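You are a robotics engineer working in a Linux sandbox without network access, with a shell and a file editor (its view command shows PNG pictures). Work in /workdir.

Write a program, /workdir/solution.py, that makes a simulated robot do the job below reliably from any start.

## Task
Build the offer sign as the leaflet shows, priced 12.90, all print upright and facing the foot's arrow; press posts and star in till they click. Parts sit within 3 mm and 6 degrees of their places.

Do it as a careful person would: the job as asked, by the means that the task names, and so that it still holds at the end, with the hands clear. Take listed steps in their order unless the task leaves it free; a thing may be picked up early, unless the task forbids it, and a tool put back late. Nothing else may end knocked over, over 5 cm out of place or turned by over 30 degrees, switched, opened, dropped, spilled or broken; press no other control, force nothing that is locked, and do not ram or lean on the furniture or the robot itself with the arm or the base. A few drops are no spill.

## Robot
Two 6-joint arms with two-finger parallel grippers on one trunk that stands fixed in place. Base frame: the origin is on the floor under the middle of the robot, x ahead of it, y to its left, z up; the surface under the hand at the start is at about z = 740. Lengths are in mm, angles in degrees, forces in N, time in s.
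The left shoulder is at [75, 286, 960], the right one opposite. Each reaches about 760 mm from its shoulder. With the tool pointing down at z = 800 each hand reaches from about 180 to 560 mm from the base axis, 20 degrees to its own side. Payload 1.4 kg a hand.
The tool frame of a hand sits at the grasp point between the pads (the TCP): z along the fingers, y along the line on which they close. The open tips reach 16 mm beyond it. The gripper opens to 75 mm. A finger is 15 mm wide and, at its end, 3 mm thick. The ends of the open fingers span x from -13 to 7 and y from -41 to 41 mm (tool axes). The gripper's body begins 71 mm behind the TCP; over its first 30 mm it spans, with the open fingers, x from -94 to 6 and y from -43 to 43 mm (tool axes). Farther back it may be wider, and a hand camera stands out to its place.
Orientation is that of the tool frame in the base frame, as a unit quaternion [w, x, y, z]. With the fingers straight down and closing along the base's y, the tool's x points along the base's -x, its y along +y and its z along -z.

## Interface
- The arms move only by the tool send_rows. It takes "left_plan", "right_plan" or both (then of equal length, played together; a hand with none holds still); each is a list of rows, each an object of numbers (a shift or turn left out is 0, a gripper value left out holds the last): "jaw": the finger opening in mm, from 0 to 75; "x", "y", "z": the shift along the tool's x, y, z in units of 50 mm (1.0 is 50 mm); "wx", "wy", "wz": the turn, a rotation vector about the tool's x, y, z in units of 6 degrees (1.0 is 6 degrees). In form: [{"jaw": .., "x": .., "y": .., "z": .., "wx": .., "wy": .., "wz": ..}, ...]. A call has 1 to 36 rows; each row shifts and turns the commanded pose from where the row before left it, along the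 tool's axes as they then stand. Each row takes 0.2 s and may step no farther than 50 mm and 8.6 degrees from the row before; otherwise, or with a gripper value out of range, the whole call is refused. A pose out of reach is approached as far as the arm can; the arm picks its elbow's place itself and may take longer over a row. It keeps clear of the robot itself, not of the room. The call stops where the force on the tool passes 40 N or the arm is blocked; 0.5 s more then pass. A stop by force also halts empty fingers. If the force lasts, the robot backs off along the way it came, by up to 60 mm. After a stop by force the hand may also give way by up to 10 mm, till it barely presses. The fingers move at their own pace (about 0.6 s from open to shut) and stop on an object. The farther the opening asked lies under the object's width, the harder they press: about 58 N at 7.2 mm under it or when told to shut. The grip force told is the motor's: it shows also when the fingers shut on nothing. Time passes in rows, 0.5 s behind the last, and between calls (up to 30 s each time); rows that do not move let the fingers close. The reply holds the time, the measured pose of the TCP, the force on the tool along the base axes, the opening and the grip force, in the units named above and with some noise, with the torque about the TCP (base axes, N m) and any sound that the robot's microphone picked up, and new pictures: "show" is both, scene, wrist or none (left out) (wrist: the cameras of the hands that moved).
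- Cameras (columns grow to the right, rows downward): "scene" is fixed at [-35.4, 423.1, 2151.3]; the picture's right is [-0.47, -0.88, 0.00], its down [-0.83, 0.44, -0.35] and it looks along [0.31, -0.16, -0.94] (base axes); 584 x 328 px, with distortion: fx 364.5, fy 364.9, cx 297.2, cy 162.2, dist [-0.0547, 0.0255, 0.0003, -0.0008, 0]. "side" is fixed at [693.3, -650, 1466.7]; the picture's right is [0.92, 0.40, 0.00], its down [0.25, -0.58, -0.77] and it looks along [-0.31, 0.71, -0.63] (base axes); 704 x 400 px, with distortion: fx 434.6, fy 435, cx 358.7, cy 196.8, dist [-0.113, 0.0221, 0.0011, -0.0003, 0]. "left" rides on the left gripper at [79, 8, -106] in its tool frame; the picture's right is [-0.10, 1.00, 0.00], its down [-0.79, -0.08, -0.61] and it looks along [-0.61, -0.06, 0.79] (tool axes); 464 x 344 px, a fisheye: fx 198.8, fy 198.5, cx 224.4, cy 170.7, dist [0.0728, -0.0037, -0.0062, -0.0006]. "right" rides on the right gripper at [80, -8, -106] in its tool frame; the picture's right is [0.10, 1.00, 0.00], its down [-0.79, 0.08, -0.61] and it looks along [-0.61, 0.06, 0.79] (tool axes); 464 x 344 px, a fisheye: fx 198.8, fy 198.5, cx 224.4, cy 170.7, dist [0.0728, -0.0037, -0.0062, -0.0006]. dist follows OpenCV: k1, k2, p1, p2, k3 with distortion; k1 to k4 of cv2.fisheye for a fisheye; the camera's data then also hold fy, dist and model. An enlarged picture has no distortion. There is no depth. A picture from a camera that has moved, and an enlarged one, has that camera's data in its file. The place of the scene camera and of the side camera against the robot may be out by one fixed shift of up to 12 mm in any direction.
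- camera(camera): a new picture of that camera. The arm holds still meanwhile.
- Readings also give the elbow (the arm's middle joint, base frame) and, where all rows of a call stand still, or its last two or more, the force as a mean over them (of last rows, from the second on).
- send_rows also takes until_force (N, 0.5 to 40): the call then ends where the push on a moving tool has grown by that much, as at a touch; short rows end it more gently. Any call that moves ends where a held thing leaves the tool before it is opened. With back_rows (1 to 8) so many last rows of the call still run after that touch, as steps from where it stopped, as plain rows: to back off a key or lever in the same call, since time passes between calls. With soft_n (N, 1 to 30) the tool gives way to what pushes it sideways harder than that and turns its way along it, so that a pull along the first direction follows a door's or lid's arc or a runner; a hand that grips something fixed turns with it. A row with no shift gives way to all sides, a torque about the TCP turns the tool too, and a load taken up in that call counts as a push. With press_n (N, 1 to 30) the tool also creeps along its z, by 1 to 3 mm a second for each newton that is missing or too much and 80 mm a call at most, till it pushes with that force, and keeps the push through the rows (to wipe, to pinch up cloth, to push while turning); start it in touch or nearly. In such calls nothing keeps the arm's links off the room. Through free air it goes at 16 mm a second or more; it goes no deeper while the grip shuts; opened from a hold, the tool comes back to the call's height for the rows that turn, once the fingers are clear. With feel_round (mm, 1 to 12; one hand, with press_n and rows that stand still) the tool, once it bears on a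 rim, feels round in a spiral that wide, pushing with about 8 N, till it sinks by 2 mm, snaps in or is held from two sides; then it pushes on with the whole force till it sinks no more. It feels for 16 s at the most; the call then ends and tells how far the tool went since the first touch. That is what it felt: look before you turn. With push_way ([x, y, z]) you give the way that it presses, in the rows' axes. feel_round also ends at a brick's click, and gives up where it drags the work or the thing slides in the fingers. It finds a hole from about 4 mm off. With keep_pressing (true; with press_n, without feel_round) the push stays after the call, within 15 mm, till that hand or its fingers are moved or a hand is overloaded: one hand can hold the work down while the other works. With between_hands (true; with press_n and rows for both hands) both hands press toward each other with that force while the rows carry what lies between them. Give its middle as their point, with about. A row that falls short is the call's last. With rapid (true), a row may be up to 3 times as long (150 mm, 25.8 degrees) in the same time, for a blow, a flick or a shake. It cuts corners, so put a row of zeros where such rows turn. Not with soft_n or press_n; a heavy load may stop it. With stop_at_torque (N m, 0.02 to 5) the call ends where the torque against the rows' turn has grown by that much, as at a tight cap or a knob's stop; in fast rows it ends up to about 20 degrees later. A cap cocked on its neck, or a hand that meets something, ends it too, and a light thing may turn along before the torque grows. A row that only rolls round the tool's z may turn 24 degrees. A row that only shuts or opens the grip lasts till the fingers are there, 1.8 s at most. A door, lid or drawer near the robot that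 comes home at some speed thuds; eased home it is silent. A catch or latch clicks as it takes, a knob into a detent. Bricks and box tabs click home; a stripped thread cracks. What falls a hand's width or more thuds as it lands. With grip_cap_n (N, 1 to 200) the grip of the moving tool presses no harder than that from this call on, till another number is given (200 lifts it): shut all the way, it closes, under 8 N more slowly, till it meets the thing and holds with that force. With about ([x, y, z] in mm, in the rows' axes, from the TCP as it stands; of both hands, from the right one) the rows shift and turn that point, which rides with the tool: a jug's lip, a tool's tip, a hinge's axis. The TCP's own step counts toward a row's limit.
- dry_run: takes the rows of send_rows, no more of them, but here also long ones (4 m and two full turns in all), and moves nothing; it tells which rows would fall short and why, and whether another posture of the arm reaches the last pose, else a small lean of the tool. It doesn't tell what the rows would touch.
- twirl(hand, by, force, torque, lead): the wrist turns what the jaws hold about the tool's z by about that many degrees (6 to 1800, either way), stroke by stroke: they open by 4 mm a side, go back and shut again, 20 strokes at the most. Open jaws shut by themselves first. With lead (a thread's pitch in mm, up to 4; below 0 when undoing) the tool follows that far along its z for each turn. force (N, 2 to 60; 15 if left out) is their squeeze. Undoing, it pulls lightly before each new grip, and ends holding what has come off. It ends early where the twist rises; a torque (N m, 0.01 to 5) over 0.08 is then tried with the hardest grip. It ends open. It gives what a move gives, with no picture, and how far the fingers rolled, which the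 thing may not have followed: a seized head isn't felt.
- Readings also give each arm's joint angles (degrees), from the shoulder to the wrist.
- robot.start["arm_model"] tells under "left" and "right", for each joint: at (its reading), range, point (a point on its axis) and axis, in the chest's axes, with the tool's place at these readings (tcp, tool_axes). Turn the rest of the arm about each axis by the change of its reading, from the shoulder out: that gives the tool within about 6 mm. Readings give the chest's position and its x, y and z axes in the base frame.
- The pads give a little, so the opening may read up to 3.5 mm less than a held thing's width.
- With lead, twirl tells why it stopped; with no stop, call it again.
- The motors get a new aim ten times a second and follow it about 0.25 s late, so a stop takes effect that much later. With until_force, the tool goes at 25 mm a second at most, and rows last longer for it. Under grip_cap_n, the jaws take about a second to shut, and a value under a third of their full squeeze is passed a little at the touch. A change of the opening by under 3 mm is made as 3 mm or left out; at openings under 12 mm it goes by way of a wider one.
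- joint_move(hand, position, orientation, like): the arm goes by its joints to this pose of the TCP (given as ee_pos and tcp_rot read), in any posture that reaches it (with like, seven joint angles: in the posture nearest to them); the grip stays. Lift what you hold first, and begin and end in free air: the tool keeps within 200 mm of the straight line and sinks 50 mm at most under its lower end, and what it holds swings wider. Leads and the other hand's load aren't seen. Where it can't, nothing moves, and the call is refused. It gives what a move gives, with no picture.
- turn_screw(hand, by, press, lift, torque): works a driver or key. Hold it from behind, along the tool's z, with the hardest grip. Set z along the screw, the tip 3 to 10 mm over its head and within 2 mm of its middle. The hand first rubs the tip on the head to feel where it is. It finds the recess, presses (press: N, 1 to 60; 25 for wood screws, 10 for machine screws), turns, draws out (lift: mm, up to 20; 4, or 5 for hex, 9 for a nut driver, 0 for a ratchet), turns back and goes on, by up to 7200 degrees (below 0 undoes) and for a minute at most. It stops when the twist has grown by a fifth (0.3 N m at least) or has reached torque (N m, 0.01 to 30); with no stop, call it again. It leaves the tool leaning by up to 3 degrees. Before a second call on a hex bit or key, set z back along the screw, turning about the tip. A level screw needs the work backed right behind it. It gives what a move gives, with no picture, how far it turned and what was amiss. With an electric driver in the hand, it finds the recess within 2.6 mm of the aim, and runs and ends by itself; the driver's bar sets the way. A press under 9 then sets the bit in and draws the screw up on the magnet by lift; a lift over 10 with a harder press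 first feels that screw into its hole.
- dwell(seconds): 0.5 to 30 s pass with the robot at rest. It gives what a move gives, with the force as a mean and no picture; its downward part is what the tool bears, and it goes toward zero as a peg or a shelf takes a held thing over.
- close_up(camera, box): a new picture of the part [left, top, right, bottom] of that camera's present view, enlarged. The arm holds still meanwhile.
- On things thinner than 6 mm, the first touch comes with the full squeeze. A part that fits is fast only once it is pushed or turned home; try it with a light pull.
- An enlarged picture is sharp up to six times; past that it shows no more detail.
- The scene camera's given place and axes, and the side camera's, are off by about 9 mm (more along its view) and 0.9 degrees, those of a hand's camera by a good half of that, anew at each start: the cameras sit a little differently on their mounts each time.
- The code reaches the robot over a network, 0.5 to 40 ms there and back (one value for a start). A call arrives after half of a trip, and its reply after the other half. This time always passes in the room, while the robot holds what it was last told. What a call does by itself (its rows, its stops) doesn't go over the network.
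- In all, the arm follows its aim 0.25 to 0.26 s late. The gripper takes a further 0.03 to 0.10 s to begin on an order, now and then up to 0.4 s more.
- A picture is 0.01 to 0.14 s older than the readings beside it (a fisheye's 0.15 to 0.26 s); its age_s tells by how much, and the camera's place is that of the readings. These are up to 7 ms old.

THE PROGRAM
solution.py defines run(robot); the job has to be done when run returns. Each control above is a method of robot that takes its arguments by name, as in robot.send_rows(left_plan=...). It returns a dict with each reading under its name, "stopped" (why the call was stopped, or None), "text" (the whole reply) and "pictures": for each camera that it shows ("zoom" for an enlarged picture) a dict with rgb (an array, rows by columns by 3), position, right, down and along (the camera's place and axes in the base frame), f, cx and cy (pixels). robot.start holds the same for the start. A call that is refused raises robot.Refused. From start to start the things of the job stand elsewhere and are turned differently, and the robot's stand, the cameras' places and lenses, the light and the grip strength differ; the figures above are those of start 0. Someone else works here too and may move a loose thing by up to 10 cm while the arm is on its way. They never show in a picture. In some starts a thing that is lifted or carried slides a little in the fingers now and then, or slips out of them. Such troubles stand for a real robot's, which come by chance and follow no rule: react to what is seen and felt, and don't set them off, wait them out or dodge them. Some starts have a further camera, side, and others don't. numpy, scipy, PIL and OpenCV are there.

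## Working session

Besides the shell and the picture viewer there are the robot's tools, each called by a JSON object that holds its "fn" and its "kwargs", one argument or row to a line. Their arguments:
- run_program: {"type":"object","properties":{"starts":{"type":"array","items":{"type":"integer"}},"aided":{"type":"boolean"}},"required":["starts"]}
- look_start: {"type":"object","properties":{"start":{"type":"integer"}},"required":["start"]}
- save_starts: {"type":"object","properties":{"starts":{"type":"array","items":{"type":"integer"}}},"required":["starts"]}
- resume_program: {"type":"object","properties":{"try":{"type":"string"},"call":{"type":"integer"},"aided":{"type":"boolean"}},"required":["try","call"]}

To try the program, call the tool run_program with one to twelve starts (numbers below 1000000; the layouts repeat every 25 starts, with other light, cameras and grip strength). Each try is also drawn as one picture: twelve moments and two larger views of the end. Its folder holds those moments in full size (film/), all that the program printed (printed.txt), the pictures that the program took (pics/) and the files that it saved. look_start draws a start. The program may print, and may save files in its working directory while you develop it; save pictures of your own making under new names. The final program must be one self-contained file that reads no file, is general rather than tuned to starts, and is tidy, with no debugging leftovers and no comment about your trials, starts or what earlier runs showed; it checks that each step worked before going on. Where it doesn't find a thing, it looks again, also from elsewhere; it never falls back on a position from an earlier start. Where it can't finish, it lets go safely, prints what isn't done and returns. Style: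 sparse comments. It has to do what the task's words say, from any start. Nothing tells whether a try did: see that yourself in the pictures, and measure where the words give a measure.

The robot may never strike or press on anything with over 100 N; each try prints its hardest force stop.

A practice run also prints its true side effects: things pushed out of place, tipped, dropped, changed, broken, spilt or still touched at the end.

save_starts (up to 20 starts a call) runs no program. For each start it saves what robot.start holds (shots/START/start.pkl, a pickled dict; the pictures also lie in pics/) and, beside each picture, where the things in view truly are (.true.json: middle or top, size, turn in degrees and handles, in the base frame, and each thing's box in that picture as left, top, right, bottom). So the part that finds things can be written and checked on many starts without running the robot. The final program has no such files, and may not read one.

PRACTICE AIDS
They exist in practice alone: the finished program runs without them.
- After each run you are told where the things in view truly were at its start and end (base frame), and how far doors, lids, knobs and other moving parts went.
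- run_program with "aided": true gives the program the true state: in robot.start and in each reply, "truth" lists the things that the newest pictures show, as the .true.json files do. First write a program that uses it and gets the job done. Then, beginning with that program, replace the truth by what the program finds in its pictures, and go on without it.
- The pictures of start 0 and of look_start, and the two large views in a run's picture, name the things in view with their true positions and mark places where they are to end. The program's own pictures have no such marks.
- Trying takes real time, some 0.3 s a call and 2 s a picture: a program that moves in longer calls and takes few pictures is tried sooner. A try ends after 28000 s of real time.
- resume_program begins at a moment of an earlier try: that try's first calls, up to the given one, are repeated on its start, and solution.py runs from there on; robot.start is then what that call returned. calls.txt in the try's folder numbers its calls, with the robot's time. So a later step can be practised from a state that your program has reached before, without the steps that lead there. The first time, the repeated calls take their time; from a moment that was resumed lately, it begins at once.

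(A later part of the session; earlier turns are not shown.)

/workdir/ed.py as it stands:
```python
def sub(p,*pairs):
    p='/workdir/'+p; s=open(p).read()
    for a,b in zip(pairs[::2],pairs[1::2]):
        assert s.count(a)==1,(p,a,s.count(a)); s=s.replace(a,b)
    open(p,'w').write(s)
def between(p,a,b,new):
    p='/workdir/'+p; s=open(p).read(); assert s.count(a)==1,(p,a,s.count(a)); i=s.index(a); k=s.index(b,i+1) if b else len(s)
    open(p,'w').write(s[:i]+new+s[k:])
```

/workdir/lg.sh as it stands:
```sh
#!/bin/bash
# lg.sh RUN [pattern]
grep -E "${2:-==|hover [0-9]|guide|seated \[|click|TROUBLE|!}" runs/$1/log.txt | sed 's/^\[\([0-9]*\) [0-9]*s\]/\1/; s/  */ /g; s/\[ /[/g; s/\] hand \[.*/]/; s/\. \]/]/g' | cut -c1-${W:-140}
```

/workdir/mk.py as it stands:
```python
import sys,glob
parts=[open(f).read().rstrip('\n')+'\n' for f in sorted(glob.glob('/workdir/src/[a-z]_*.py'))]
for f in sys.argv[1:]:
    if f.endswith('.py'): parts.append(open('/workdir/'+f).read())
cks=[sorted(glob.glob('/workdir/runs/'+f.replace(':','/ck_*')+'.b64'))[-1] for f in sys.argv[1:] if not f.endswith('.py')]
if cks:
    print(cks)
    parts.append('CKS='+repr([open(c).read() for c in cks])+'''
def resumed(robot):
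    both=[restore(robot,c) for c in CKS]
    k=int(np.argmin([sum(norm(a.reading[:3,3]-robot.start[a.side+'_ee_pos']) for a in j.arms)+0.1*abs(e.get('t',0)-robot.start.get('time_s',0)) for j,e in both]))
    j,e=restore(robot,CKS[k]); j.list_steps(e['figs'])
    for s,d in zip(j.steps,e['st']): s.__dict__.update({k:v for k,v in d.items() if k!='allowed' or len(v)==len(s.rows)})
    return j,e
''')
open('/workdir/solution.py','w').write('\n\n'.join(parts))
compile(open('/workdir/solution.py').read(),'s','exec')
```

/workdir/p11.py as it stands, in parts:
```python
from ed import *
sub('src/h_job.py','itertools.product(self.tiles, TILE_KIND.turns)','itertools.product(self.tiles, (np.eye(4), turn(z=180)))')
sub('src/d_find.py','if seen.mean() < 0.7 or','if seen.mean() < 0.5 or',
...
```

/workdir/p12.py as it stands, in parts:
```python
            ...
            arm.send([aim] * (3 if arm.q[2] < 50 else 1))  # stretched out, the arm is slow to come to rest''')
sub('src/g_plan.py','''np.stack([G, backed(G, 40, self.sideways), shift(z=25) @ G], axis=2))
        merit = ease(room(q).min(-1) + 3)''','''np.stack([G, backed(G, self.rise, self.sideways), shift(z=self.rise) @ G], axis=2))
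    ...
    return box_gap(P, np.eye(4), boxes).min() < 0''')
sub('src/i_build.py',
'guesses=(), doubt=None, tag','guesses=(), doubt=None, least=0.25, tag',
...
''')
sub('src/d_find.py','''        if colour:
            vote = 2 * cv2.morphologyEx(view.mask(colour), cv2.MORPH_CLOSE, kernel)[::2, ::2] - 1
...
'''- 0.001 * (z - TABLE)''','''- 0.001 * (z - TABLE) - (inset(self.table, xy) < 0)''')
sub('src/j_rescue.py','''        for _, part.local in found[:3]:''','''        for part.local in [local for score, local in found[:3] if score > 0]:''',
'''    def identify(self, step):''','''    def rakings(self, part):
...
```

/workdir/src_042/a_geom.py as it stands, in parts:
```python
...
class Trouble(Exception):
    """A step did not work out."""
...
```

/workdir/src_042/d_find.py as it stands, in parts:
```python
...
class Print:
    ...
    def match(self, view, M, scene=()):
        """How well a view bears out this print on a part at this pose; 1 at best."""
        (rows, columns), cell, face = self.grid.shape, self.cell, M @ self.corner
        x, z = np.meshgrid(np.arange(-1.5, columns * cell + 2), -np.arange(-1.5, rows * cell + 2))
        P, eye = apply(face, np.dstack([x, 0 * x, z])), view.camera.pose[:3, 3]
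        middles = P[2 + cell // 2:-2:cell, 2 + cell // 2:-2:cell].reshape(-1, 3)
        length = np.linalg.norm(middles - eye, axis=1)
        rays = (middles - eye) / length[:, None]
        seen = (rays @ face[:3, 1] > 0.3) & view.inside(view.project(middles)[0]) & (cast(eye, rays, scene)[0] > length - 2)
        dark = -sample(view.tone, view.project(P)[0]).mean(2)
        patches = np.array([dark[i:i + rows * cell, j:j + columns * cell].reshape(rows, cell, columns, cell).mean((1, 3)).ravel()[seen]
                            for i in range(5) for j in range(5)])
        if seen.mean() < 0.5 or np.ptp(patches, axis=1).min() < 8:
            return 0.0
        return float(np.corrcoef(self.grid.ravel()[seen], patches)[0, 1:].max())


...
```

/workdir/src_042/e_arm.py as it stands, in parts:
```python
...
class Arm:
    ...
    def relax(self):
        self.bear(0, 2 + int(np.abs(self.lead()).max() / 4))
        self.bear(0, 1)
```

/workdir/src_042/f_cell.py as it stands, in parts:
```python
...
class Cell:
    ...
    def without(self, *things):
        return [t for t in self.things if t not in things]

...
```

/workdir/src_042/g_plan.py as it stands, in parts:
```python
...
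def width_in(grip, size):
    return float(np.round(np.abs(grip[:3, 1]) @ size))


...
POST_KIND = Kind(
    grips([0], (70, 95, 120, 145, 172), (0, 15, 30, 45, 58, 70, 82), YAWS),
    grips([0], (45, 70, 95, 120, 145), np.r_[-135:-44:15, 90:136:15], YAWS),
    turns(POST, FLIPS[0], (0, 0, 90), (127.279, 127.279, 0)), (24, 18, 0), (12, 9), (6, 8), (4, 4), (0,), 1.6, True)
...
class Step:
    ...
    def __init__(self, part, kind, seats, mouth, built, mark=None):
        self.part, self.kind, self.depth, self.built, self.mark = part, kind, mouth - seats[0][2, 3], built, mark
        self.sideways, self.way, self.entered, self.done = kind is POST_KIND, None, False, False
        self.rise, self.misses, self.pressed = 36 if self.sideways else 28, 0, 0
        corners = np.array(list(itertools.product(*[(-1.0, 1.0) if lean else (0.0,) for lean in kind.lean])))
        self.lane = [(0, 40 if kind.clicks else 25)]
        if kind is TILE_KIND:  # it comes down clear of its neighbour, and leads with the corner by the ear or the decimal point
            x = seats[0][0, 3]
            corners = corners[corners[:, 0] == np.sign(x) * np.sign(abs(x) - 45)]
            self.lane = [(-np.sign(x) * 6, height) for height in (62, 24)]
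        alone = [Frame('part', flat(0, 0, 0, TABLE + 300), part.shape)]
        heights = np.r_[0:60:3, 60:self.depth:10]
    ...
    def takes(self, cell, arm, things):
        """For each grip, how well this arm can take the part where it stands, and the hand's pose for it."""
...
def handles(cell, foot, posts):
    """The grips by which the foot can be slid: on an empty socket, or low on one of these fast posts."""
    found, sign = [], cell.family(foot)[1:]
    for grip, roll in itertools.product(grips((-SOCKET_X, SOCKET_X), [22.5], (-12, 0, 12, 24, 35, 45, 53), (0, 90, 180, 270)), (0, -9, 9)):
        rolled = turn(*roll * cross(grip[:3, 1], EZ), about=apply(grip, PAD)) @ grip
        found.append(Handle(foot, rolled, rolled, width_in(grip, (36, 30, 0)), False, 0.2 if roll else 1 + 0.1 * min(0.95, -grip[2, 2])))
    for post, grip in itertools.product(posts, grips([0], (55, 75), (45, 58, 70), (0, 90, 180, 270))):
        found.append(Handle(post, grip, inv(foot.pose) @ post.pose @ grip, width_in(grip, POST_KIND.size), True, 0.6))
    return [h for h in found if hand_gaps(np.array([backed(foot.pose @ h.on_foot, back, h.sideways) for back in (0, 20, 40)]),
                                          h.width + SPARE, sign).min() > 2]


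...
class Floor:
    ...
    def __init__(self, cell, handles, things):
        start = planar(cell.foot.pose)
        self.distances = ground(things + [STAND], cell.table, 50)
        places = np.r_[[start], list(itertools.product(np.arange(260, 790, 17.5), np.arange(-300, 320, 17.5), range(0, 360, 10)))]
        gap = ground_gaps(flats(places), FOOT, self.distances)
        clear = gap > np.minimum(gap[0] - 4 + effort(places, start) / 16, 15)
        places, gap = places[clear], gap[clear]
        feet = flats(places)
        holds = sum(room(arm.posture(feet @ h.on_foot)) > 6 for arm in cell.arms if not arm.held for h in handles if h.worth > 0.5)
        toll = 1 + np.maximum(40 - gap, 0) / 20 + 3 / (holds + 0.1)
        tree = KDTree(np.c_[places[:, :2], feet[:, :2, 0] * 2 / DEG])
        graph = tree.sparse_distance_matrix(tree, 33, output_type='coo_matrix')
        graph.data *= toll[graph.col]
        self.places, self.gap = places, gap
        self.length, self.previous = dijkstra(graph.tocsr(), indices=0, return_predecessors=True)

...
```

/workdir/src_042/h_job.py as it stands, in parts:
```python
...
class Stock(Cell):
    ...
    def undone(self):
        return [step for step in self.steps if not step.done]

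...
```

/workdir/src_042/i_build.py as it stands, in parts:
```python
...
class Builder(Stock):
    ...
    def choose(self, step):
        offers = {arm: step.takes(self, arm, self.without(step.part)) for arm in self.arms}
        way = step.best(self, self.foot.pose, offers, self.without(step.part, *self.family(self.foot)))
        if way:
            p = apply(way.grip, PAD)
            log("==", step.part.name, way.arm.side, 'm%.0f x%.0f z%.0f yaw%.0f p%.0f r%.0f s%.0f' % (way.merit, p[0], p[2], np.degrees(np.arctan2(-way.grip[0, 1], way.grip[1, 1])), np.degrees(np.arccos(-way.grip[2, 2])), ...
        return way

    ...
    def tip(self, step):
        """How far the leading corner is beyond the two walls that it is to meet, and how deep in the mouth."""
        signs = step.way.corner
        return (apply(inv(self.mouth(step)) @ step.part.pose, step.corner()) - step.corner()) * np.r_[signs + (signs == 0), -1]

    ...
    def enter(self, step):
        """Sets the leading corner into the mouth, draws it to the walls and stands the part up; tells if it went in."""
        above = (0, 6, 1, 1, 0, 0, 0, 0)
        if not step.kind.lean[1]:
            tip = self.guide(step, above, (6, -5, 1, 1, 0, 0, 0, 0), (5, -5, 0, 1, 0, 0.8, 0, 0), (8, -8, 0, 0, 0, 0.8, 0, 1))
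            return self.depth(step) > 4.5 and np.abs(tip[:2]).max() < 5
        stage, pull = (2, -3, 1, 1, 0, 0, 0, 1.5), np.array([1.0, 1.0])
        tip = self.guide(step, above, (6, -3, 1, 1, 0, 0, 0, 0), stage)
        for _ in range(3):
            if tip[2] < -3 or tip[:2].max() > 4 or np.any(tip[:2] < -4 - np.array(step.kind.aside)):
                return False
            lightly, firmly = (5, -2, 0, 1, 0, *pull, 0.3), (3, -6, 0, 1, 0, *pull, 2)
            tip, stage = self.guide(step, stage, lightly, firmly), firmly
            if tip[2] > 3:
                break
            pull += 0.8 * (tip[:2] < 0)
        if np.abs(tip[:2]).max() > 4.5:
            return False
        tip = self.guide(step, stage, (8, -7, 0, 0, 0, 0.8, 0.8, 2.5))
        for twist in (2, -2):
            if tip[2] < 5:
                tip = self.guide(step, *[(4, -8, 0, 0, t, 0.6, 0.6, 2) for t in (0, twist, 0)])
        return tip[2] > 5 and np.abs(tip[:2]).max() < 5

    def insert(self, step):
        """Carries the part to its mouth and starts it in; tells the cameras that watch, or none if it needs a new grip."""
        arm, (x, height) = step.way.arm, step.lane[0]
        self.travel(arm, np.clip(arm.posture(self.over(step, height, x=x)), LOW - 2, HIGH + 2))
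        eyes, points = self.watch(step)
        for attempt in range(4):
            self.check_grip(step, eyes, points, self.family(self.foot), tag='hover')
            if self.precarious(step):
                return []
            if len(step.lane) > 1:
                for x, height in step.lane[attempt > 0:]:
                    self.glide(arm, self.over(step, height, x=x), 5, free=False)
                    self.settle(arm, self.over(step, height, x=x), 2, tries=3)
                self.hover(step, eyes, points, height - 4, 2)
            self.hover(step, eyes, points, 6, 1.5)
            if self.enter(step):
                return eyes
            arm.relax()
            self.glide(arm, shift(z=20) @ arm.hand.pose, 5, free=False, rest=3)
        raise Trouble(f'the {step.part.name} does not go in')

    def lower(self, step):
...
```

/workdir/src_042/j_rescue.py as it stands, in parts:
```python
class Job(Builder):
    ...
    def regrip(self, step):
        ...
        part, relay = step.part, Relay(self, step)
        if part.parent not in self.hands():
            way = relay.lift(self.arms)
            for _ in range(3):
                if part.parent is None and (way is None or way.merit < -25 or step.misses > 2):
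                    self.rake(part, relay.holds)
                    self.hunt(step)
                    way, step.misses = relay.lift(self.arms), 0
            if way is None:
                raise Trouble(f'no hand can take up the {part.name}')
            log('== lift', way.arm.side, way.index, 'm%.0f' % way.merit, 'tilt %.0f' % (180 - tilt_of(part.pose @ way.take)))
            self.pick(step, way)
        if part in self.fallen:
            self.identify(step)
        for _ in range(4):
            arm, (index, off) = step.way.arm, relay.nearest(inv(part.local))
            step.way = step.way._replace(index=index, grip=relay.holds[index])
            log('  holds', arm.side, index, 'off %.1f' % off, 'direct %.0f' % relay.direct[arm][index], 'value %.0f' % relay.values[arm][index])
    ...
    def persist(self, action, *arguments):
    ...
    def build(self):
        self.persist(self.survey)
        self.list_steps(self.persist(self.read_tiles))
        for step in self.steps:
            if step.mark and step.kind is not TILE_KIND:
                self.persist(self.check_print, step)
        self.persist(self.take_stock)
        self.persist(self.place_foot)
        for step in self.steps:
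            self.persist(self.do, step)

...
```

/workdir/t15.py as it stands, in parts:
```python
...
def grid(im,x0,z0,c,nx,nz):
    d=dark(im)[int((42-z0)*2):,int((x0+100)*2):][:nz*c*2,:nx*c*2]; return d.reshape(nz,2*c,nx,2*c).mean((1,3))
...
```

{"fn": "run_program", "kwargs": {
  "starts": [3,28,30,34,36,37,31,33],
  "aided": true
}}

```text
start 3: the program ran to its end; ended at 1176 s after 646 calls; force stops 0; side effects: none; picture: runs/042_start3/film.png
truly, at the start (base frame, mm): sign foot middle [529.0, 158.0, 757.0], turned -24.0 degrees; name slat middle [547.0, 434.0, 769.0], turned -70.0 degrees; header slat middle [598.0, 452.0, 769.0], turned -70.0 degrees; price cassette middle [378.0, 407.0, 778.0], turned -76.0 degrees; figure nine tile middle [400.0, -184.0, 780.0], turned -79.0 degrees; figure one tile middle [427.0, -322.0, 780.0], turned -79.0 degrees; figure zero tile middle [463.0, -172.0, 780.0], turned -79.0 degrees; figure two tile middle [476.0, -241.0, 780.0], turned -79.0 degrees; top rail middle [637.0, -144.0, 749.0], turned -106.0 degrees; sign post middle [737.0, -314.0, 846.0], turned -99.0 degrees; sign post middle [749.0, -235.0, 846.0], turned -99.0 degrees; sale star middle [495.0, 415.0, 788.0], turned -70.0 degrees; figure five tile middle [413.0, -253.0, 780.0], turned -79.0 degrees; tile block middle [445.0, -247.0, 751.0], turned -79.0 degrees; figure seven tile middle [490.0, -309.0, 780.0], turned -79.0 degrees
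truly, at the end (base frame, mm): sign foot middle [396.0, 52.0, 757.0], turned -69.0 degrees; name slat middle [396.0, 52.0, 795.0], turned -69.0 degrees; header slat middle [396.0, 52.0, 913.0], turned -69.0 degrees; price cassette middle [395.0, 53.0, 854.0], turned -69.0 degrees; figure nine tile middle [404.0, 30.0, 856.0], turned -69.0 degrees; figure one tile middle [371.0, 115.0, 856.0], turned -69.0 degrees; figure zero tile middle [419.0, -10.0, 856.0], turned -69.0 degrees; figure two tile middle [387.0, 75.0, 856.0], turned -69.0 degrees; top rail middle [395.0, 53.0, 945.0], turned -69.0 degrees; sign post middle [358.0, 151.0, 851.0], turned -68.0 degrees; sign post middle [434.0, -47.0, 851.0], turned -69.0 degrees; sale star middle [395.0, 53.0, 983.0], turned -69.0 degrees
The sign is built.

start 28: the program ran to its end; ended at 1197 s after 660 calls; force stops 0; side effects: none; picture: runs/042_start28/film.png
truly, at the start (base frame, mm): sign foot middle [529.0, 158.0, 757.0], turned -24.0 degrees; name slat middle [547.0, 434.0, 769.0], turned -70.0 degrees; header slat middle [598.0, 452.0, 769.0], turned -70.0 degrees; price cassette middle [378.0, 407.0, 778.0], turned -76.0 degrees; figure nine tile middle [400.0, -184.0, 780.0], turned -79.0 degrees; figure one tile middle [427.0, -322.0, 780.0], turned -79.0 degrees; figure zero tile middle [463.0, -172.0, 780.0], turned -79.0 degrees; figure two tile middle [476.0, -241.0, 780.0], turned -79.0 degrees; top rail middle [637.0, -144.0, 749.0], turned -106.0 degrees; sign post middle [737.0, -314.0, 846.0], turned -99.0 degrees; sign post middle [749.0, -235.0, 846.0], turned -99.0 degrees; sale star middle [495.0, 415.0, 788.0], turned -70.0 degrees; figure five tile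 middle [413.0, -253.0, 780.0], turned -79.0 degrees; figure seven tile middle [490.0, -309.0, 780.0], turned -79.0 degrees; end cap middle [399.0, -632.0, 751.0], turned -178.0 degrees; tile block middle [445.0, -247.0, 751.0], turned -79.0 degrees
truly, at the end (base frame, mm): sign foot middle [399.0, 46.0, 757.0], turned -78.0 degrees; name slat middle [400.0, 46.0, 795.0], turned -78.0 degrees; header slat middle [399.0, 46.0, 913.0], turned -78.0 degrees; price cassette middle [399.0, 47.0, 854.0], turned -78.0 degrees; figure nine tile middle [404.0, 23.0, 856.0], turned -78.0 degrees; figure one tile middle [385.0, 111.0, 856.0], turned -78.0 degrees; figure zero tile middle [412.0, -19.0, 856.0], turned -78.0 degrees; figure two tile middle [394.0, 70.0, 856.0], turned -78.0 degrees; top rail middle [399.0, 47.0, 945.0], turned -78.0 degrees; sign post middle [378.0, 150.0, 851.0], turned -78.0 degrees; sign post middle [421.0, -58.0, 851.0], turned -78.0 degrees; sale star middle [399.0, 47.0, 983.0], turned -79.0 degrees
The sign is built.

start 30: the program ran to its end; ended at 1181 s after 648 calls; force stops 0; side effects: none; picture: runs/042_start30/film.png
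truly, at the start (base frame, mm): sign foot middle [340.0, 16.0, 757.0], turned 43.0 degrees; name slat middle [480.0, 297.0, 769.0], turned -100.0 degrees; header slat middle [535.0, 288.0, 769.0], turned -100.0 degrees; price cassette middle [239.0, 313.0, 778.0], turned -96.0 degrees; figure nine tile middle [307.0, -181.0, 780.0], turned -105.0 degrees; figure one tile middle [270.0, -317.0, 780.0], turned -105.0 degrees; figure zero tile middle [369.0, -198.0, 780.0], turned -105.0 degrees; figure two tile middle [350.0, -266.0, 780.0], turned -105.0 degrees; top rail middle [555.0, -90.0, 749.0], turned 100.0 degrees; sign post middle [695.0, -253.0, 846.0], turned -64.0 degrees; sign post middle [659.0, -181.0, 846.0], turned -64.0 degrees; sale star middle [426.0, 306.0, 788.0], turned -100.0 degrees; figure five tile middle [288.0, -249.0, 780.0], turned -105.0 degrees; tile block middle [319.0, -257.0, 751.0], turned -105.0 degrees; figure seven tile middle [332.0, -333.0, 780.0], turned -105.0 degrees; slat block middle [480.0, 297.0, 750.0], turned -100.0 degrees
truly, at the end (base frame, mm): sign foot middle [355.0, 61.0, 757.0], turned -7.0 degrees; name slat middle [355.0, 61.0, 795.0], turned -7.0 degrees; header slat middle [354.0, 60.0, 913.0], turned -7.0 degrees; price cassette middle [355.0, 60.0, 854.0], turned -7.0 degrees; figure nine tile middle [380.0, 58.0, 856.0], turned -7.0 degrees; figure one tile middle [289.0, 68.0, 856.0], turned -7.0 degrees; figure zero tile middle [422.0, 52.0, 856.0], turned -7.0 degrees; figure two tile middle [332.0, 63.0, 856.0], turned -7.0 degrees; top rail middle [355.0, 62.0, 945.0], turned -7.0 degrees; sign post middle [250.0, 73.0, 851.0], turned -7.0 degrees; sign post middle [460.0, 48.0, 851.0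], turned -7.0 degrees; sale star middle [355.0, 62.0, 983.0], turned -6.0 degrees; figure seven tile middle [332.0, -333.0, 780.0], turned -105.0 degrees; figure five tile middle [288.0, -249.0, 780.0], turned -105.0 degrees
The sign is built.

start 34: the program ran to its end; ended at 1290 s after 716 calls; force stops 0; side effects: none; picture: runs/042_start34/film.png
truly, at the start (base frame, mm): sign foot middle [540.0, 65.0, 757.0], turned 58.0 degrees; name slat middle [478.0, 427.0, 769.0], turned -65.0 degrees; header slat middle [528.0, 450.0, 769.0], turned -65.0 degrees; price cassette middle [304.0, 296.0, 778.0], turned -84.0 degrees; figure nine tile middle [400.0, -184.0, 780.0], turned -62.0 degrees; figure one tile middle [465.0, -308.0, 780.0], turned -62.0 degrees; figure zero tile middle [457.0, -154.0, 780.0], turned -62.0 degrees; figure two tile middle [490.0, -216.0, 780.0], turned -62.0 degrees; top rail middle [385.0, 120.0, 749.0], turned -91.0 degrees; sign post middle [748.0, -204.0, 846.0], turned -58.0 degrees; sign post middle [705.0, -137.0, 846.0], turned -58.0 degrees; sale star middle [428.0, 404.0, 788.0], turned -65.0 degrees; end cap middle [349.0, -632.0, 751.0], turned -178.0 degrees; end cap middle [409.0, -632.0, 751.0], turned -178.0 degrees; figure five tile middle [433.0, -246.0, 780.0], turned -62.0 degrees; figure seven tile middle [522.0, -278.0, 780.0], turned -62.0 degrees
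truly, at the end (base frame, mm): sign foot middle [410.0, 51.0, 757.0], turned 1.0 degrees; name slat middle [410.0, 51.0, 795.0], turned 1.0 degrees; header slat middle [409.0, 50.0, 913.0], turned 1.0 degrees; price cassette middle [409.0, 50.0, 854.0], turned 1.0 degrees; figure nine tile middle [434.0, 50.0, 856.0], turned 1.0 degrees; figure one tile middle [342.0, 49.0, 856.0], turned 1.0 degrees; figure zero tile middle [476.0, 52.0, 856.0], turned 1.0 degrees; figure two tile middle [385.0, 50.0, 856.0], turned 1.0 degrees; top rail middle [410.0, 51.0, 945.0], turned 1.0 degrees; sign post middle [304.0, 49.0, 851.0], turned 1.0 degrees; sign post middle [516.0, 53.0, 851.0], turned 2.0 degrees; sale star middle [410.0, 51.0, 983.0], turned 1.0 degrees
  c /= stddev[:, None]
  c /= stddev[None, :]
The sign is built.

start 36: the program ran to its end; ended at 1258 s after 741 calls; force stops 0; side effects: none; picture: runs/042_start36/film.png
truly, at the start (base frame, mm): sign foot middle [421.0, 118.0, 757.0], turned 89.0 degrees; name slat middle [449.0, 394.0, 769.0], turned -90.0 degrees; header slat middle [504.0, 394.0, 769.0], turned -90.0 degrees; price cassette middle [281.0, 411.0, 778.0], turned -89.0 degrees; figure nine tile middle [316.0, -141.0, 780.0], turned -75.0 degrees; figure one tile middle [353.0, -276.0, 780.0], turned -75.0 degrees; figure zero tile middle [377.0, -124.0, 780.0], turned -75.0 degrees; figure two tile middle [396.0, -191.0, 780.0], turned -75.0 degrees; top rail middle [588.0, 229.0, 749.0], turned -83.0 degrees; sign post middle [623.0, -318.0, 846.0], turned -90.0 degrees; sign post middle [623.0, -238.0, 846.0], turned -90.0 degrees; sale star middle [394.0, 394.0, 788.0], turned -90.0 degrees;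 figure five tile middle [334.0, -208.0, 780.0], turned -75.0 degrees; tile block middle [365.0, -200.0, 751.0], turned -75.0 degrees; figure seven tile middle [414.0, -259.0, 780.0], turned -75.0 degrees; slat block middle [449.0, 394.0, 750.0], turned -90.0 degrees
truly, at the end (base frame, mm): sign foot middle [393.0, 39.0, 757.0], turned 131.0 degrees; name slat middle [393.0, 39.0, 795.0], turned 131.0 degrees; header slat middle [393.0, 39.0, 913.0], turned 131.0 degrees; price cassette middle [393.0, 38.0, 854.0], turned 131.0 degrees; figure nine tile middle [377.0, 57.0, 856.0], turned 131.0 degrees; figure one tile middle [436.0, -12.0, 856.0], turned 131.0 degrees; figure zero tile middle [349.0, 89.0, 856.0], turned 132.0 degrees; figure two tile middle [408.0, 20.0, 856.0], turned 131.0 degrees; top rail middle [392.0, 39.0, 945.0], turned -49.0 degrees; sign post middle [463.0, -41.0, 851.0], turned -49.0 degrees; sign post middle [323.0, 119.0, 851.0], turned -49.0 degrees; sale star middle [392.0, 39.0, 983.0], turned 131.0 degrees
The sign is built.

start 37: the program ran to its end; ended at 1954 s after 1236 calls; force stops 0; side effects: none; picture: runs/042_start37/film.png
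truly, at the start (base frame, mm): sign foot middle [723.0, -119.0, 757.0], turned 173.0 degrees; name slat middle [495.0, 272.0, 769.0], turned -85.0 degrees; header slat middle [550.0, 278.0, 769.0], turned -85.0 degrees; price cassette middle [376.0, 324.0, 778.0], turned -95.0 degrees; figure nine tile middle [385.0, -121.0, 780.0], turned -89.0 degrees; figure one tile middle [388.0, -261.0, 780.0], turned -89.0 degrees; figure zero tile middle [449.0, -120.0, 780.0], turned -89.0 degrees; figure two tile middle [450.0, -190.0, 780.0], turned -89.0 degrees; top rail middle [399.0, 44.0, 749.0], turned 173.0 degrees; sign post middle [590.0, -434.0, 846.0], turned -64.0 degrees; sign post middle [555.0, -362.0, 846.0], turned -64.0 degrees; sale star middle [441.0, 267.0, 788.0], turned -85.0 degrees; figure five tile middle [386.0, -191.0, 780.0], turned -89.0 degrees; tile block middle [418.0, -191.0, 751.0], turned -89.0 degrees; figure seven tile middle [452.0, -260.0, 780.0], turned -89.0 degrees; slat block middle [495.0, 272.0, 750.0], turned -85.0 degrees
truly, at the end (base frame, mm): sign foot middle [401.0, 55.0, 757.0], turned 156.0 degrees; name slat middle [401.0, 55.0, 796.0], turned 156.0 degrees; header slat middle [550.0, 278.0, 769.0], turned -85.0 degrees; price cassette middle [556.0, 109.0, 778.0], turned 174.0 degrees; figure nine tile middle [385.0, -121.0, 780.0], turned -89.0 degrees; figure one tile middle [388.0, -261.0, 780.0], turned -89.0 degrees; figure zero tile middle [449.0, -120.0, 780.0], turned -89.0 degrees; figure two tile middle [450.0, -190.0, 780.0], turned -89.0 degrees; top rail middle [428.0, 499.0, 749.0], turned -180.0 degrees; sign post middle [497.0, 11.0, 851.0], turned -25.0 degrees; sign post middle [304.0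, 99.0, 852.0], turned -24.0 degrees; sale star middle [441.0, 267.0, 788.0], turned -85.0 degrees
Had to stop: the price cassette does not go in
Not done: price cassette, tile, tile, tile, tile, header slat, top rail, star

start 31: the program ran to its end; ended at 1237 s after 676 calls; force stops 0; side effects: none; picture: runs/042_start31/film.png
truly, at the start (base frame, mm): sign foot middle [546.0, -121.0, 757.0], turned 163.0 degrees; name slat middle [554.0, 270.0, 769.0], turned -94.0 degrees; header slat middle [609.0, 267.0, 769.0], turned -94.0 degrees; price cassette middle [436.0, 280.0, 778.0], turned -95.0 degrees; figure nine tile middle [425.0, -261.0, 780.0], turned -92.0 degrees; figure one tile middle [419.0, -401.0, 780.0], turned -92.0 degrees; figure zero tile middle [488.0, -264.0, 780.0], turned -92.0 degrees; figure two tile middle [485.0, -334.0, 780.0], turned -92.0 degrees; top rail middle [526.0, 63.0, 749.0], turned 8.0 degrees; sign post middle [643.0, -470.0, 846.0], turned -129.0 degrees; sign post middle [693.0, -408.0, 846.0], turned -129.0 degrees; sale star middle [499.0, 274.0, 788.0], turned -94.0 degrees; figure five tile middle [422.0, -331.0, 780.0], turned -92.0 degrees; tile block middle [454.0, -332.0, 751.0], turned -92.0 degrees; figure seven tile middle [482.0, -404.0, 780.0], turned -92.0 degrees; slat block middle [554.0, 270.0, 750.0], turned -94.0 degrees
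truly, at the end (base frame, mm): sign foot middle [444.0, 26.0, 757.0], turned -72.0 degrees; name slat middle [444.0, 27.0, 795.0], turned -72.0 degrees; header slat middle [444.0, 27.0, 913.0], turned -72.0 degrees; price cassette middle [444.0, 27.0, 854.0], turned -72.0 degrees; figure nine tile middle [451.0, 4.0, 856.0], turned -72.0 degrees; figure one tile middle [423.0, 90.0, 856.0], turned -72.0 degrees; figure zero tile middle [465.0, -36.0, 856.0], turned -72.0 degrees; figure two tile middle [436.0, 49.0, 856.0], turned -72.0 degrees; top rail middle [444.0, 26.0, 945.0], turned -72.0 degrees; sign post middle [411.0, 127.0, 851.0], turned -71.0 degrees; sign post middle [478.0, -74.0, 851.0], turned -72.0 degrees; sale star middle [444.0, 26.0, 983.0], turned -71.0 degrees
The sign is built.

start 33: the program ran to its end; ended at 1126 s after 655 calls; force stops 0; side effects: none; picture: runs/042_start33/film.png
truly, at the start (base frame, mm): sign foot middle [487.0, -2.0, 757.0], turned 169.0 degrees; name slat middle [461.0, 335.0, 769.0], turned -84.0 degrees; header slat middle [515.0, 341.0, 769.0], turned -84.0 degrees; price cassette middle [346.0, 300.0, 778.0], turned -89.0 degrees; figure nine tile middle [342.0, -193.0, 780.0], turned -101.0 degrees; figure one tile middle [315.0, -331.0, 780.0], turned -101.0 degrees; figure zero tile middle [405.0, -205.0, 780.0], turned -101.0 degrees; figure two tile middle [391.0, -274.0, 780.0], turned -101.0 degrees; top rail middle [281.0, 301.0, 749.0], turned 95.0 degrees; sign post middle [568.0, -335.0, 846.0], turned -90.0 degrees; sign post middle [568.0, -255.0, 846.0], turned -90.0 degrees; sale star middle [406.0, 329.0, 788.0], turned -84.0 degrees; figure five tile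 middle [329.0, -262.0, 780.0], turned -101.0 degrees; tile block middle [360.0, -268.0, 751.0], turned -101.0 degrees; figure seven tile middle [378.0, -343.0, 780.0], turned -101.0 degrees; post block middle [568.0, -295.0, 757.0], turned -90.0 degrees
truly, at the end (base frame, mm): sign foot middle [421.0, 47.0, 757.0], turned 144.0 degrees; name slat middle [421.0, 47.0, 795.0], turned 144.0 degrees; header slat middle [421.0, 47.0, 913.0], turned 144.0 degrees; price cassette middle [421.0, 46.0, 854.0], turned 144.0 degrees; figure nine tile middle [402.0, 60.0, 856.0], turned 144.0 degrees; figure one tile middle [475.0, 6.0, 856.0], turned 144.0 degrees; figure zero tile middle [368.0, 85.0, 856.0], turned 144.0 degrees; figure two tile middle [441.0, 31.0, 856.0], turned 144.0 degrees; top rail middle [420.0, 47.0, 945.0], turned -36.0 degrees; sign post middle [506.0, -16.0, 851.0], turned -37.0 degrees; sign post middle [336.0, 110.0, 851.0], turned -37.0 degrees; sale star middle [420.0, 47.0, 983.0], turned 144.0 degrees
The sign is built.
```

```bash
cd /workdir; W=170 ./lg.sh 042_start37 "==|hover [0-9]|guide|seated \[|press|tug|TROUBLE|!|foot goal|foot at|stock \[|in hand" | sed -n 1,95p
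```

```text
63 foot goal [400. 67.5 160]
77 in hand [0.6 -0.2 2.2 0. 1.3 0.2]
81 in hand [1.2 -0.2 1.6 0. 0.9 0.2]
107 ! send_rows None ["right hand out of reach, approached as far as the arm can: row 3 (row 3: the arm would meet the robot's body; short by 7.0 mm and 0.0 degrees)"]
112 ! send_rows None ["right hand out of reach, approached as far as the arm can: row 4 (row 4: the arm would meet the robot's body; short by 5.0 mm and 1.0 degrees)"]
125 foot at [469.5 33.2 164.6] [461.0, 34.0, 757.0]
125 foot goal [400. 67.5 160]
140 ! send_rows None ["left hand out of reach, approached as far as the arm can: row 10 (row 10: the arm would meet the robot's body; short by 9.0 mm and 0.0 degrees)"]
149 foot at [405.9 67.5 161.7] [400.0, 68.0, 757.0]
149 foot goal None
149 == post right m24 x0 z145 yaw-0 p30 r0 s0 [1. -1.]
165 in hand [0.5 1.8 4.4 0.7 0.3 0.2]
171 in hand [1.7 1.5 2. 0.6 -0.2 0.5]
180 hover 6 miss 0.9 seen [-1.1 0.5 1.2] at [-5. -3.4 -6.4]
181 guide -3 1 1 0 0 0 1.5 [-0.8 -8.2 0.7] [8.6 5.6 -0.1]
186 in hand [2. 1. 1.7 0.4 -0.2 -0.1]
195 hover 6 miss 1.2 seen [1.6 0.9 0.9] at [-3.2 -2.2 -5]
204 hover 6 miss 1.9 seen [-0.1 -0.2 -0] at [-4.5 -3.2 -3.4]
205 guide -3 1 1 0 0 0 1.5 [-2.8 -8.3 1] [8.6 5.9 0]
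210 in hand [1.9 0.8 2. 0.4 -0.3 -0.3]
216 hover 6 miss 0.7 seen [-1. -0.4 0.7] at [-4.2 -5.4 -5.8]
217 guide -3 1 1 0 0 0 1.5 [-4.2 -9.1 0.9] [8.5 5.8 0.2]
222 in hand [1.8 0.6 1.9 0.3 -0.2 -0.4]
231 hover 6 miss 2.5 seen [0. -0.2 0.7] at [-4. -1.7 -5.5]
240 hover 6 miss 3.0 seen [-0.5 -0.1 0.2] at [-4.4 -1.8 -4.3]
249 hover 6 miss 0.2 seen [0.5 0.4 0.6] at [-3.6 -3.6 -5.6]
250 guide -3 1 1 0 0 0 1.5 [-2.3 -8.8 1.4] [8.5 5.8 -0.1]
253 TROUBLE the post does not go in 
264 == post right m23 x0 z145 yaw-0 p30 r0 s0 [-1. -1.]
270 in hand [1.7 0.2 1.9 0.1 -0.3 -0.3]
279 hover 6 miss 1.8 seen [0.3 0.4 1.2] at [-4.1 -4.8 -6.6]
280 guide -3 1 1 0 0 0 1.5 [-4.4 -4.2 1.7] [8.1 -6. 0.1]
281 guide -6 0 1 0 1 1 2 [0.8 -1.2 7] [8.3 -6. -0.1]
282 guide -7 0 0 0 0.8 0.8 2.5 [0.6 1.5 11.6] [-0.4 0.2 -0.2]
283 guide -22 0 0 0 0 0 3 [-0.4 0.1 19.6] [0.2 -0. -0.1]
284 press 8 [0. 2.6 1.5 0.5 -2.3 -0] False most 27
285 press 13 [0. 4.2 2.5 0.9 -3.7 -0] False most 27
286 ! send_rows None ['heard: snap']
286 press 17 [0. 5.5 3.2 1.1 -4.7 -0.1] True most 27
292 seated [0. -0. 0. -0.1 0. -0] [0. -0. 0. -0.1 0. -0]
292 == post right m22 x0 z95 yaw-0 p58 r0 s0 [-1. -1.]
308 in hand [-2.3 -0.3 3.3 -0.1 -0.2 0]
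314 in hand [0.9 0.2 1. 0.1 -1. 0.1]
322 hover 6 miss 0.6 seen [1.8 -2.2 0] at [-2.3 -6.1 -5.1]
331 hover 6 miss 1.2 seen [-1.1 0.7 0.4] at [-5.8 -2.8 -4]
340 hover 6 miss 2.1 seen [-0. -0.3 -0.5] at [-4.2 -6. -8.5]
341 guide -3 1 1 0 0 0 1.5 [-5.1 -4.7 1.1] [8.5 -6.2 -0]
342 guide -6 0 1 0 1 1 2 [0.3 -1.9 5.8] [8.6 -6.3 -0.2]
343 guide -7 0 0 0 0.8 0.8 2.5 [0.2 -0.4 12.2] [0.6 0.6 -0.1]
344 guide -22 0 0 0 0 0 3 [-0.1 -0.5 19.7] [-0.3 -0.7 0.2]
345 press 8 [0. 3. 1.8 3.8 -4.6 0] False most 15
346 press 13 [0. 4.9 3. 6.4 -7.4 -0] False most 15
347 press 17 [0. 5.7 3.5 7.6 -8.5 -0.1] False most 15
353 seated [0.3 0.4 0.8 -0.2 0.1 0.8] [0.3 0.4 0.8 -0.2 0.1 0.8]
353 == post left m18 x0 z120 yaw-90 p45 r0 s0 [-1. -1.]
359 TROUBLE the foot is not where it was 
371 stock [('foot', False, array([65.1, -36. , -23.7]))]
371 == post right m-12 x0 z172 yaw90 p30 r0 s0 [1. 1.]
371 foot goal [400. 67.5 160]
388 ! send_rows None ['heard: pop']
389 ! send_rows None ['heard: snap']
400 foot at [406. 52.9 154.6] [404.0, 52.0, 757.0]
400 foot goal [400. 67.5 160]
408 ! send_rows None ['heard: pop']
409 ! send_rows None ['heard: snap']
410 ! send_rows None ['heard: pop']
418 foot at [403.6 56.3 154.3] [401.0, 55.0, 757.0]
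418 foot goal None
418 == post right m1 x0 z172 yaw-0 p45 r0 s0 [1. 1.]
429 guide -22 0 0 0 0 0 3 [-0.9 1.5 20.8] [0.1 0. 0.3]
430 press 8 [0. 2.9 1.8 2.5 -3.7 -0] False most 19
431 press 13 [0. 4.8 2.9 4.2 -5.8 -0.1] False most 19
432 ! send_rows None ['heard: snap']
432 press 17 [0. 6.2 3.7 5.5 -7.6 -0.1] True most 19
438 seated [-0. 0. -0. -0.1 0. 0] [-0. 0. -0. -0.1 0. 0]
438 == name slat left m19 x60 z32 yaw180 p10 r0 s36 [1. 0.]
453 in hand [-1.8 -0.1 1.8 -0. 0.4 0.1]
459 in hand [-1.8 -0.3 0.5 -0.2 -0.8 0.2]
468 hover 6 miss 0.7 seen [0.2 1.2 0.3] at [-1.7 0.9 -5.9]
469 guide -8 0 0 0 0.8 0 1 [7.4 -0.8 9.8] [0. -1.9 0.1]
474 in hand [-2.6 -0.4 0.6 -0.4 -0.7 0.2]
481 hover 6 miss 0.3 seen [-0.3 -0.7 -0] at [-3. -0.9 -6.1]
482 guide -8 0 0 0 0.8 0 1 [6.4 -0.6 10] [0.2 -1.6 0]
487 in hand [-1.8 -0.4 0.5 -0.4 -0.2 0.2]
493 hover 6 miss 0.2 seen [0.3 -1.3 0.5] at [-2.2 -1.4 -5.4]
494 guide -8 0 0 0 0.8 0 1 [7.1 -1.9 11.2] [-0.4 -1.8 0.2]
499 in hand [-1.9 -0.3 0.5 -0.4 -0.3 0.2]
508 hover 6 miss 0.8 seen [0.6 -2.2 0.7] at [-2.5 -1.7 -4.7]
514 hover 6 miss 0.7 seen [0.1 -0. 0.2] at [-2. -0.5 -5.1]
515 guide -8 0 0 0 0.8 0 1 [7.6 -1.5 11.8] [-0. -1.9 -0.1]
518 TROUBLE the name slat does not go in 
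530 == name slat left m19 x60 z32 yaw180 p10 r0 s36 [1. 0.]
536 in hand [-1.8 -0.5 0.2 -0.4 -0.8 0.2]
540 hover 6 miss 0.7 seen [0.3 1.1 -0.3] at [-1.7 1.1 -7.1]
541 guide -8 0 0 0 0.8 0 1 [7.2 -0.6 9.5] [0.1 -1.6 -0]
```

```bash
cd /workdir; grep -E "stroke|drag" runs/042_start37/log.txt | cut -c1-150; python3 - <<'E'
from ed import *
sub('src/h_job.py',"        return [step for step in self.steps if not step.done]","        return [step for step in self.steps if not step.done or step.kind.clicks and step.part not in self.fast]")
sub('src/j_rescue.py',"""        for step in self.steps:
            self.persist(self.do, step)
""","""        for _ in range(2 * len(self.steps)):
            if not self.undone():
                return
            self.persist(self.do, self.undone()[0])
        raise Trouble('parts keep coming loose')
""",
"""            if way is None:
                raise Trouble(f'no hand can bring""","""            if step is not self.undone()[0]:
                return
            if way is None:
                raise Trouble(f'no hand can bring""")
sub('src/g_plan.py',"width_in(grip, POST_KIND.size), True, 0.6))","width_in(grip, POST_KIND.size), True, 0.3))","if h.worth > 0.5)","if h.worth > 0.25)")
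sub('src/i_build.py',"np.any(tip[:2] < -4 - np.array(step.kind.aside))","np.any(tip[:2] + step.kind.aside < (-8 if step.sideways else -4))")
sub('src/d_find.py',"if seen.mean() < 0.5 or np.ptp(patches, axis=1).min() < 8:","if seen.mean() < 0.5 or np.ptp(patches, axis=1).min() < 8 or not np.ptp(self.grid.ravel()[seen]):")
E
grep -c TROUBLE runs/042_*/log.txt; grep -H TROUBLE runs/042_*/log.txt | grep -v start37 | cut -c1-150; grep -H "stock \[\|heard: \(pop\|thud\)" runs/042_*/log.txt | cut -c1-150
```

```text
[88 202s] stroke right 41 50 foot w0.20
[110 246s] drag [479.1  21.9 164.2] [464.4  38.9 160. ] tilt 5.5 z 745.6 [ 1.4  3.5 -0.2]
[115 251s] drag [474.4  25.7 164.3] [464.4  38.9 160. ] tilt 4.6 z 748.1 [1.3 2.  0.7]
[119 257s] drag [468.5  32.1 164. ] [464.4  38.9 160. ] tilt 4.6 z 748.4 [ 0.7  2.3 -0.2]
[125 264s] stroke left 11 11 foot w1.09
[143 328s] drag [404.8  66.8 161.6] [400.   67.5 160. ] tilt 0.4 z 738.9 [ 2.6 -2.7  0.5]
[371 676s] stroke right 13 13 post w0.60
[386 714s] drag [410.6  55.6 156.2] [400.   67.5 160. ] tilt 0.5 z 739.7 [ 1.5  0.2 -0.3]
[390 720s] drag [410.4  56.6 156.9] [400.   67.5 160. ] tilt 0.3 z 739.5 [-0.2 -0.9 -0.1]
[394 725s] drag [407.9  58.2 157.3] [400.   67.5 160. ] tilt 0.4 z 740.0 [ 0.9  1.1 -0.2]
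[400 733s] stroke right 4 4 post w0.60
[412 756s] drag [406.2  63.4 158.8] [400.   67.5 160. ] tilt 0.3 z 741.7 [ 0.1 -1.2  0. ]
runs/042_start28/log.txt:0
runs/042_start3/log.txt:0
runs/042_start30/log.txt:0
runs/042_start31/log.txt:0
runs/042_start33/log.txt:1
runs/042_start34/log.txt:0
runs/042_start36/log.txt:1
runs/042_start37/log.txt:11
runs/042_start33/log.txt:[86 186s] TROUBLE the left arm was stopped: stopped in row 5 (left hand): the arm was blocked; the commanded pose is now the 
runs/042_start36/log.txt:[203 369s] TROUBLE the post does not go in 
runs/042_start37/log.txt:[371 676s] stock [('foot', False, array([ 65.1, -36. , -23.7]))]
runs/042_start37/log.txt:[388 717s]    ! send_rows None ['heard: pop']
runs/042_start37/log.txt:[408 750s]    ! send_rows None ['heard: pop']
runs/042_start37/log.txt:[410 753s]    ! send_rows None ['heard: pop']
```

```bash
cd /workdir; python3 - <<'E'
from ed import *
sub('src/i_build.py',"step.takes(self, arm, self.without(step.part)) for arm in self.arms}","step.takes(self, arm, self.without(step.part)) for arm in self.arms if arm.held in (None, step.part)}")
E
grep -E "^\[(6[0-9]|7[0-9]|8[0-9]|9[0-9]|10[0-9]) " runs/042_start33/log.txt | grep -v "fit#\|which" | cut -c1-260; W=150 ./lg.sh 042_start36 "==|hover [0-9]|guide|TROUBLE" | head -22
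```

```text
[69 128s] foot goal [417.5  32.5 140. ]
[69 128s] stroke left 14 14 foot w1.09
[79 174s] grasp miss [ 2.5 -2.1 -0.5  0.6  0.7 -0.1]
[80 175s] shut 35.9 [ 1.6  0.4 -0.4 -0.   0.5 -0.2]
[84 182s] drag [418.2  44.1 143.3] [417.5  32.5 140. ] tilt 0.5 z 739.5 [ 1.7 -1.  -0.5]
[86 186s]    ! send_rows stopped in row 5 (left hand): the arm was blocked; the commanded pose is now the measured one []
[86 186s] TROUBLE the left arm was stopped: stopped in row 5 (left hand): the arm was blocked; the commanded pose is now the measured one 
[97 198s] foot at [420.   42.  143.5] [421.0, 47.0, 757.0]
[102 206s] foot goal None
[102 206s] == post right m24 x0 z145 yaw90 p15 r0 s0 [-1. -1.]
91 == post right m22 x0 z95 yaw90 p58 r0 s0 [-1. 1.]
122 hover 6 miss 4.6 seen [-0.5 -0.2 1] at [-5.1 -8. -1]
130 hover 6 miss 0.2 seen [1.5 -0.8 0] at [-2.5 -5. -6.2]
139 hover 6 miss 1.7 seen [-0.7 0.2 0.2] at [-3.8 -2.6 -7.5]
140 guide -3 1 1 0 0 0 1.5 [-3.2 -2. 1.1] [-7.6 -5.8 -0]
141 guide -6 0 1 0 1 1 2 [11.8 6.9 -0.7] [-6.5 -4.3 0.5]
154 hover 6 miss 0.7 seen [-0.3 -0.4 0.8] at [-4.6 -5.3 -3.3]
155 guide -3 1 1 0 0 0 1.5 [-3.4 -2.1 1.2] [-7.7 -6. 0.1]
156 guide -6 0 1 0 1 1 2 [9.1 6.7 -1.1] [-6.6 -4.6 0.2]
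168 hover 6 miss 0.6 seen [1.1 -0.8 0.9] at [-4.1 -3.9 -5.2]
169 guide -3 1 1 0 0 0 1.5 [-5.2 -1.7 1.1] [-7.6 -6.1 -0.2]
170 guide -6 0 1 0 1 1 2 [3.7 1. -0.8] [-7.7 -5.2 0.1]
171 guide -6 0 1 0 1 1 2 [3.3 1.1 -0.7] [-7.7 -5.7 0.4]
172 guide -6 0 1 0 1 1 2 [2.5 1.2 -0.5] [-7.7 -5.6 0.2]
173 guide -7 0 0 0 0.8 0.8 2.5 [1.4 2.5 -1.2] [0.7 0.4 0.2]
174 guide -8 0 0 0 0.6 0.6 2 [3.2 2.3 -1.9] [0.9 0.4 0.6]
175 guide -8 0 0 0 0.6 0.6 2 [1.4 3.2 -1.1] [0.7 0. 0]
188 hover 6 miss 0.6 seen [-2. 0.4 1.6] at [-6.2 -4.2 -4.9]
197 hover 6 miss 0.5 seen [-0.2 0.1 -0.3] at [-4.2 -4.2 -6.8]
198 guide -3 1 1 0 0 0 1.5 [-3.8 -2.8 1] [-7.8 -6. 0.3]
199 guide -6 0 1 0 1 1 2 [2.2 2.9 -1.1] [-7.3 -5.5 0.1]
200 guide -6 0 1 0 1 1 2 [9.2 8. -1.1] [-6.3 -4.4 0.3]
```

```bash
cd /workdir; python3 - <<'E'
from ed import *
sub('src/i_build.py',"(5, -2, 0, 1, 0, *pull, 0.3), (3","(5, -2, 0, 1, 0, *pull, step.push), (3",
"""                return eyes
            arm.relax()
""","""                return eyes
            if self.tip(step)[:2].max() > 2:  # it rode up over a wall
                step.push = min(step.push + 0.7, 2.4)
            arm.relax()
""")
sub('src/g_plan.py',"self.rise, self.misses, self.pressed = 36 if self.sideways else 28, 0, 0","self.rise, self.push, self.misses, self.pressed = 36 if self.sideways else 28, 0.3, 0, 0")
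E
ls runs/042_start37/ck*; python3 mk.py src/dbg.py ex/e8.py 042_start37:step2
```

```text
runs/042_start37/ck_0149_step0.b64
runs/042_start37/ck_0292_step1.b64
runs/042_start37/ck_0438_step2.b64
runs/042_start37/ck_0676_step3.b64
['/workdir/runs/042_start37/ck_0438_step2.b64']
```

{"fn": "resume_program", "kwargs": {
  "try": "042_start37",
  "call": 438,
  "aided": true
}}

```text
start 37: the program ran to its end; ended at 1546 s after 463 calls; force stops 0; side effects: none; picture: runs/043_start37/film.png
truly, at the start (base frame, mm): sign foot middle [723.0, -119.0, 757.0], turned 173.0 degrees; name slat middle [495.0, 272.0, 769.0], turned -85.0 degrees; header slat middle [550.0, 278.0, 769.0], turned -85.0 degrees; price cassette middle [376.0, 324.0, 778.0], turned -95.0 degrees; figure nine tile middle [385.0, -121.0, 780.0], turned -89.0 degrees; figure one tile middle [388.0, -261.0, 780.0], turned -89.0 degrees; figure zero tile middle [449.0, -120.0, 780.0], turned -89.0 degrees; figure two tile middle [450.0, -190.0, 780.0], turned -89.0 degrees; top rail middle [399.0, 44.0, 749.0], turned 173.0 degrees; sign post middle [590.0, -434.0, 846.0], turned -64.0 degrees; sign post middle [555.0, -362.0, 846.0], turned -64.0 degrees; sale star middle [441.0, 267.0, 788.0], turned -85.0 degrees; figure five tile middle [386.0, -191.0, 780.0], turned -89.0 degrees; tile block middle [418.0, -191.0, 751.0], turned -89.0 degrees; figure seven tile middle [452.0, -260.0, 780.0], turned -89.0 degrees; slat block middle [495.0, 272.0, 750.0], turned -85.0 degrees
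truly, at the end (base frame, mm): sign foot middle [401.0, 55.0, 757.0], turned 156.0 degrees; name slat middle [401.0, 55.0, 795.0], turned 156.0 degrees; header slat middle [400.0, 55.0, 913.0], turned 156.0 degrees; price cassette middle [401.0, 54.0, 854.0], turned 156.0 degrees; figure nine tile middle [379.0, 64.0, 856.0], turned 156.0 degrees; figure one tile middle [461.0, 27.0, 856.0], turned 156.0 degrees; figure zero tile middle [340.0, 82.0, 856.0], turned 156.0 degrees; figure two tile middle [423.0, 44.0, 856.0], turned 156.0 degrees; top rail middle [401.0, 56.0, 945.0], turned 156.0 degrees; sign post middle [497.0, 11.0, 851.0], turned -25.0 degrees; sign post middle [304.0, 99.0, 851.0], turned -24.0 degrees; sale star middle [401.0, 56.0, 983.0], turned 156.0 degrees
[891 1522s] DONE
```

```bash
cd /workdir; sed -i 's/^DROPS=.*/DROPS={0:[1,4,9],1:[2,10],4:[0,8],5:[2,9],6:[2,3],7:[3,8,10],9:[5,9],11:[0,7,8]}/' ex/e8.py; python3 mk.py src/dbg.py ex/e8.py
```

```text
(no output)
```

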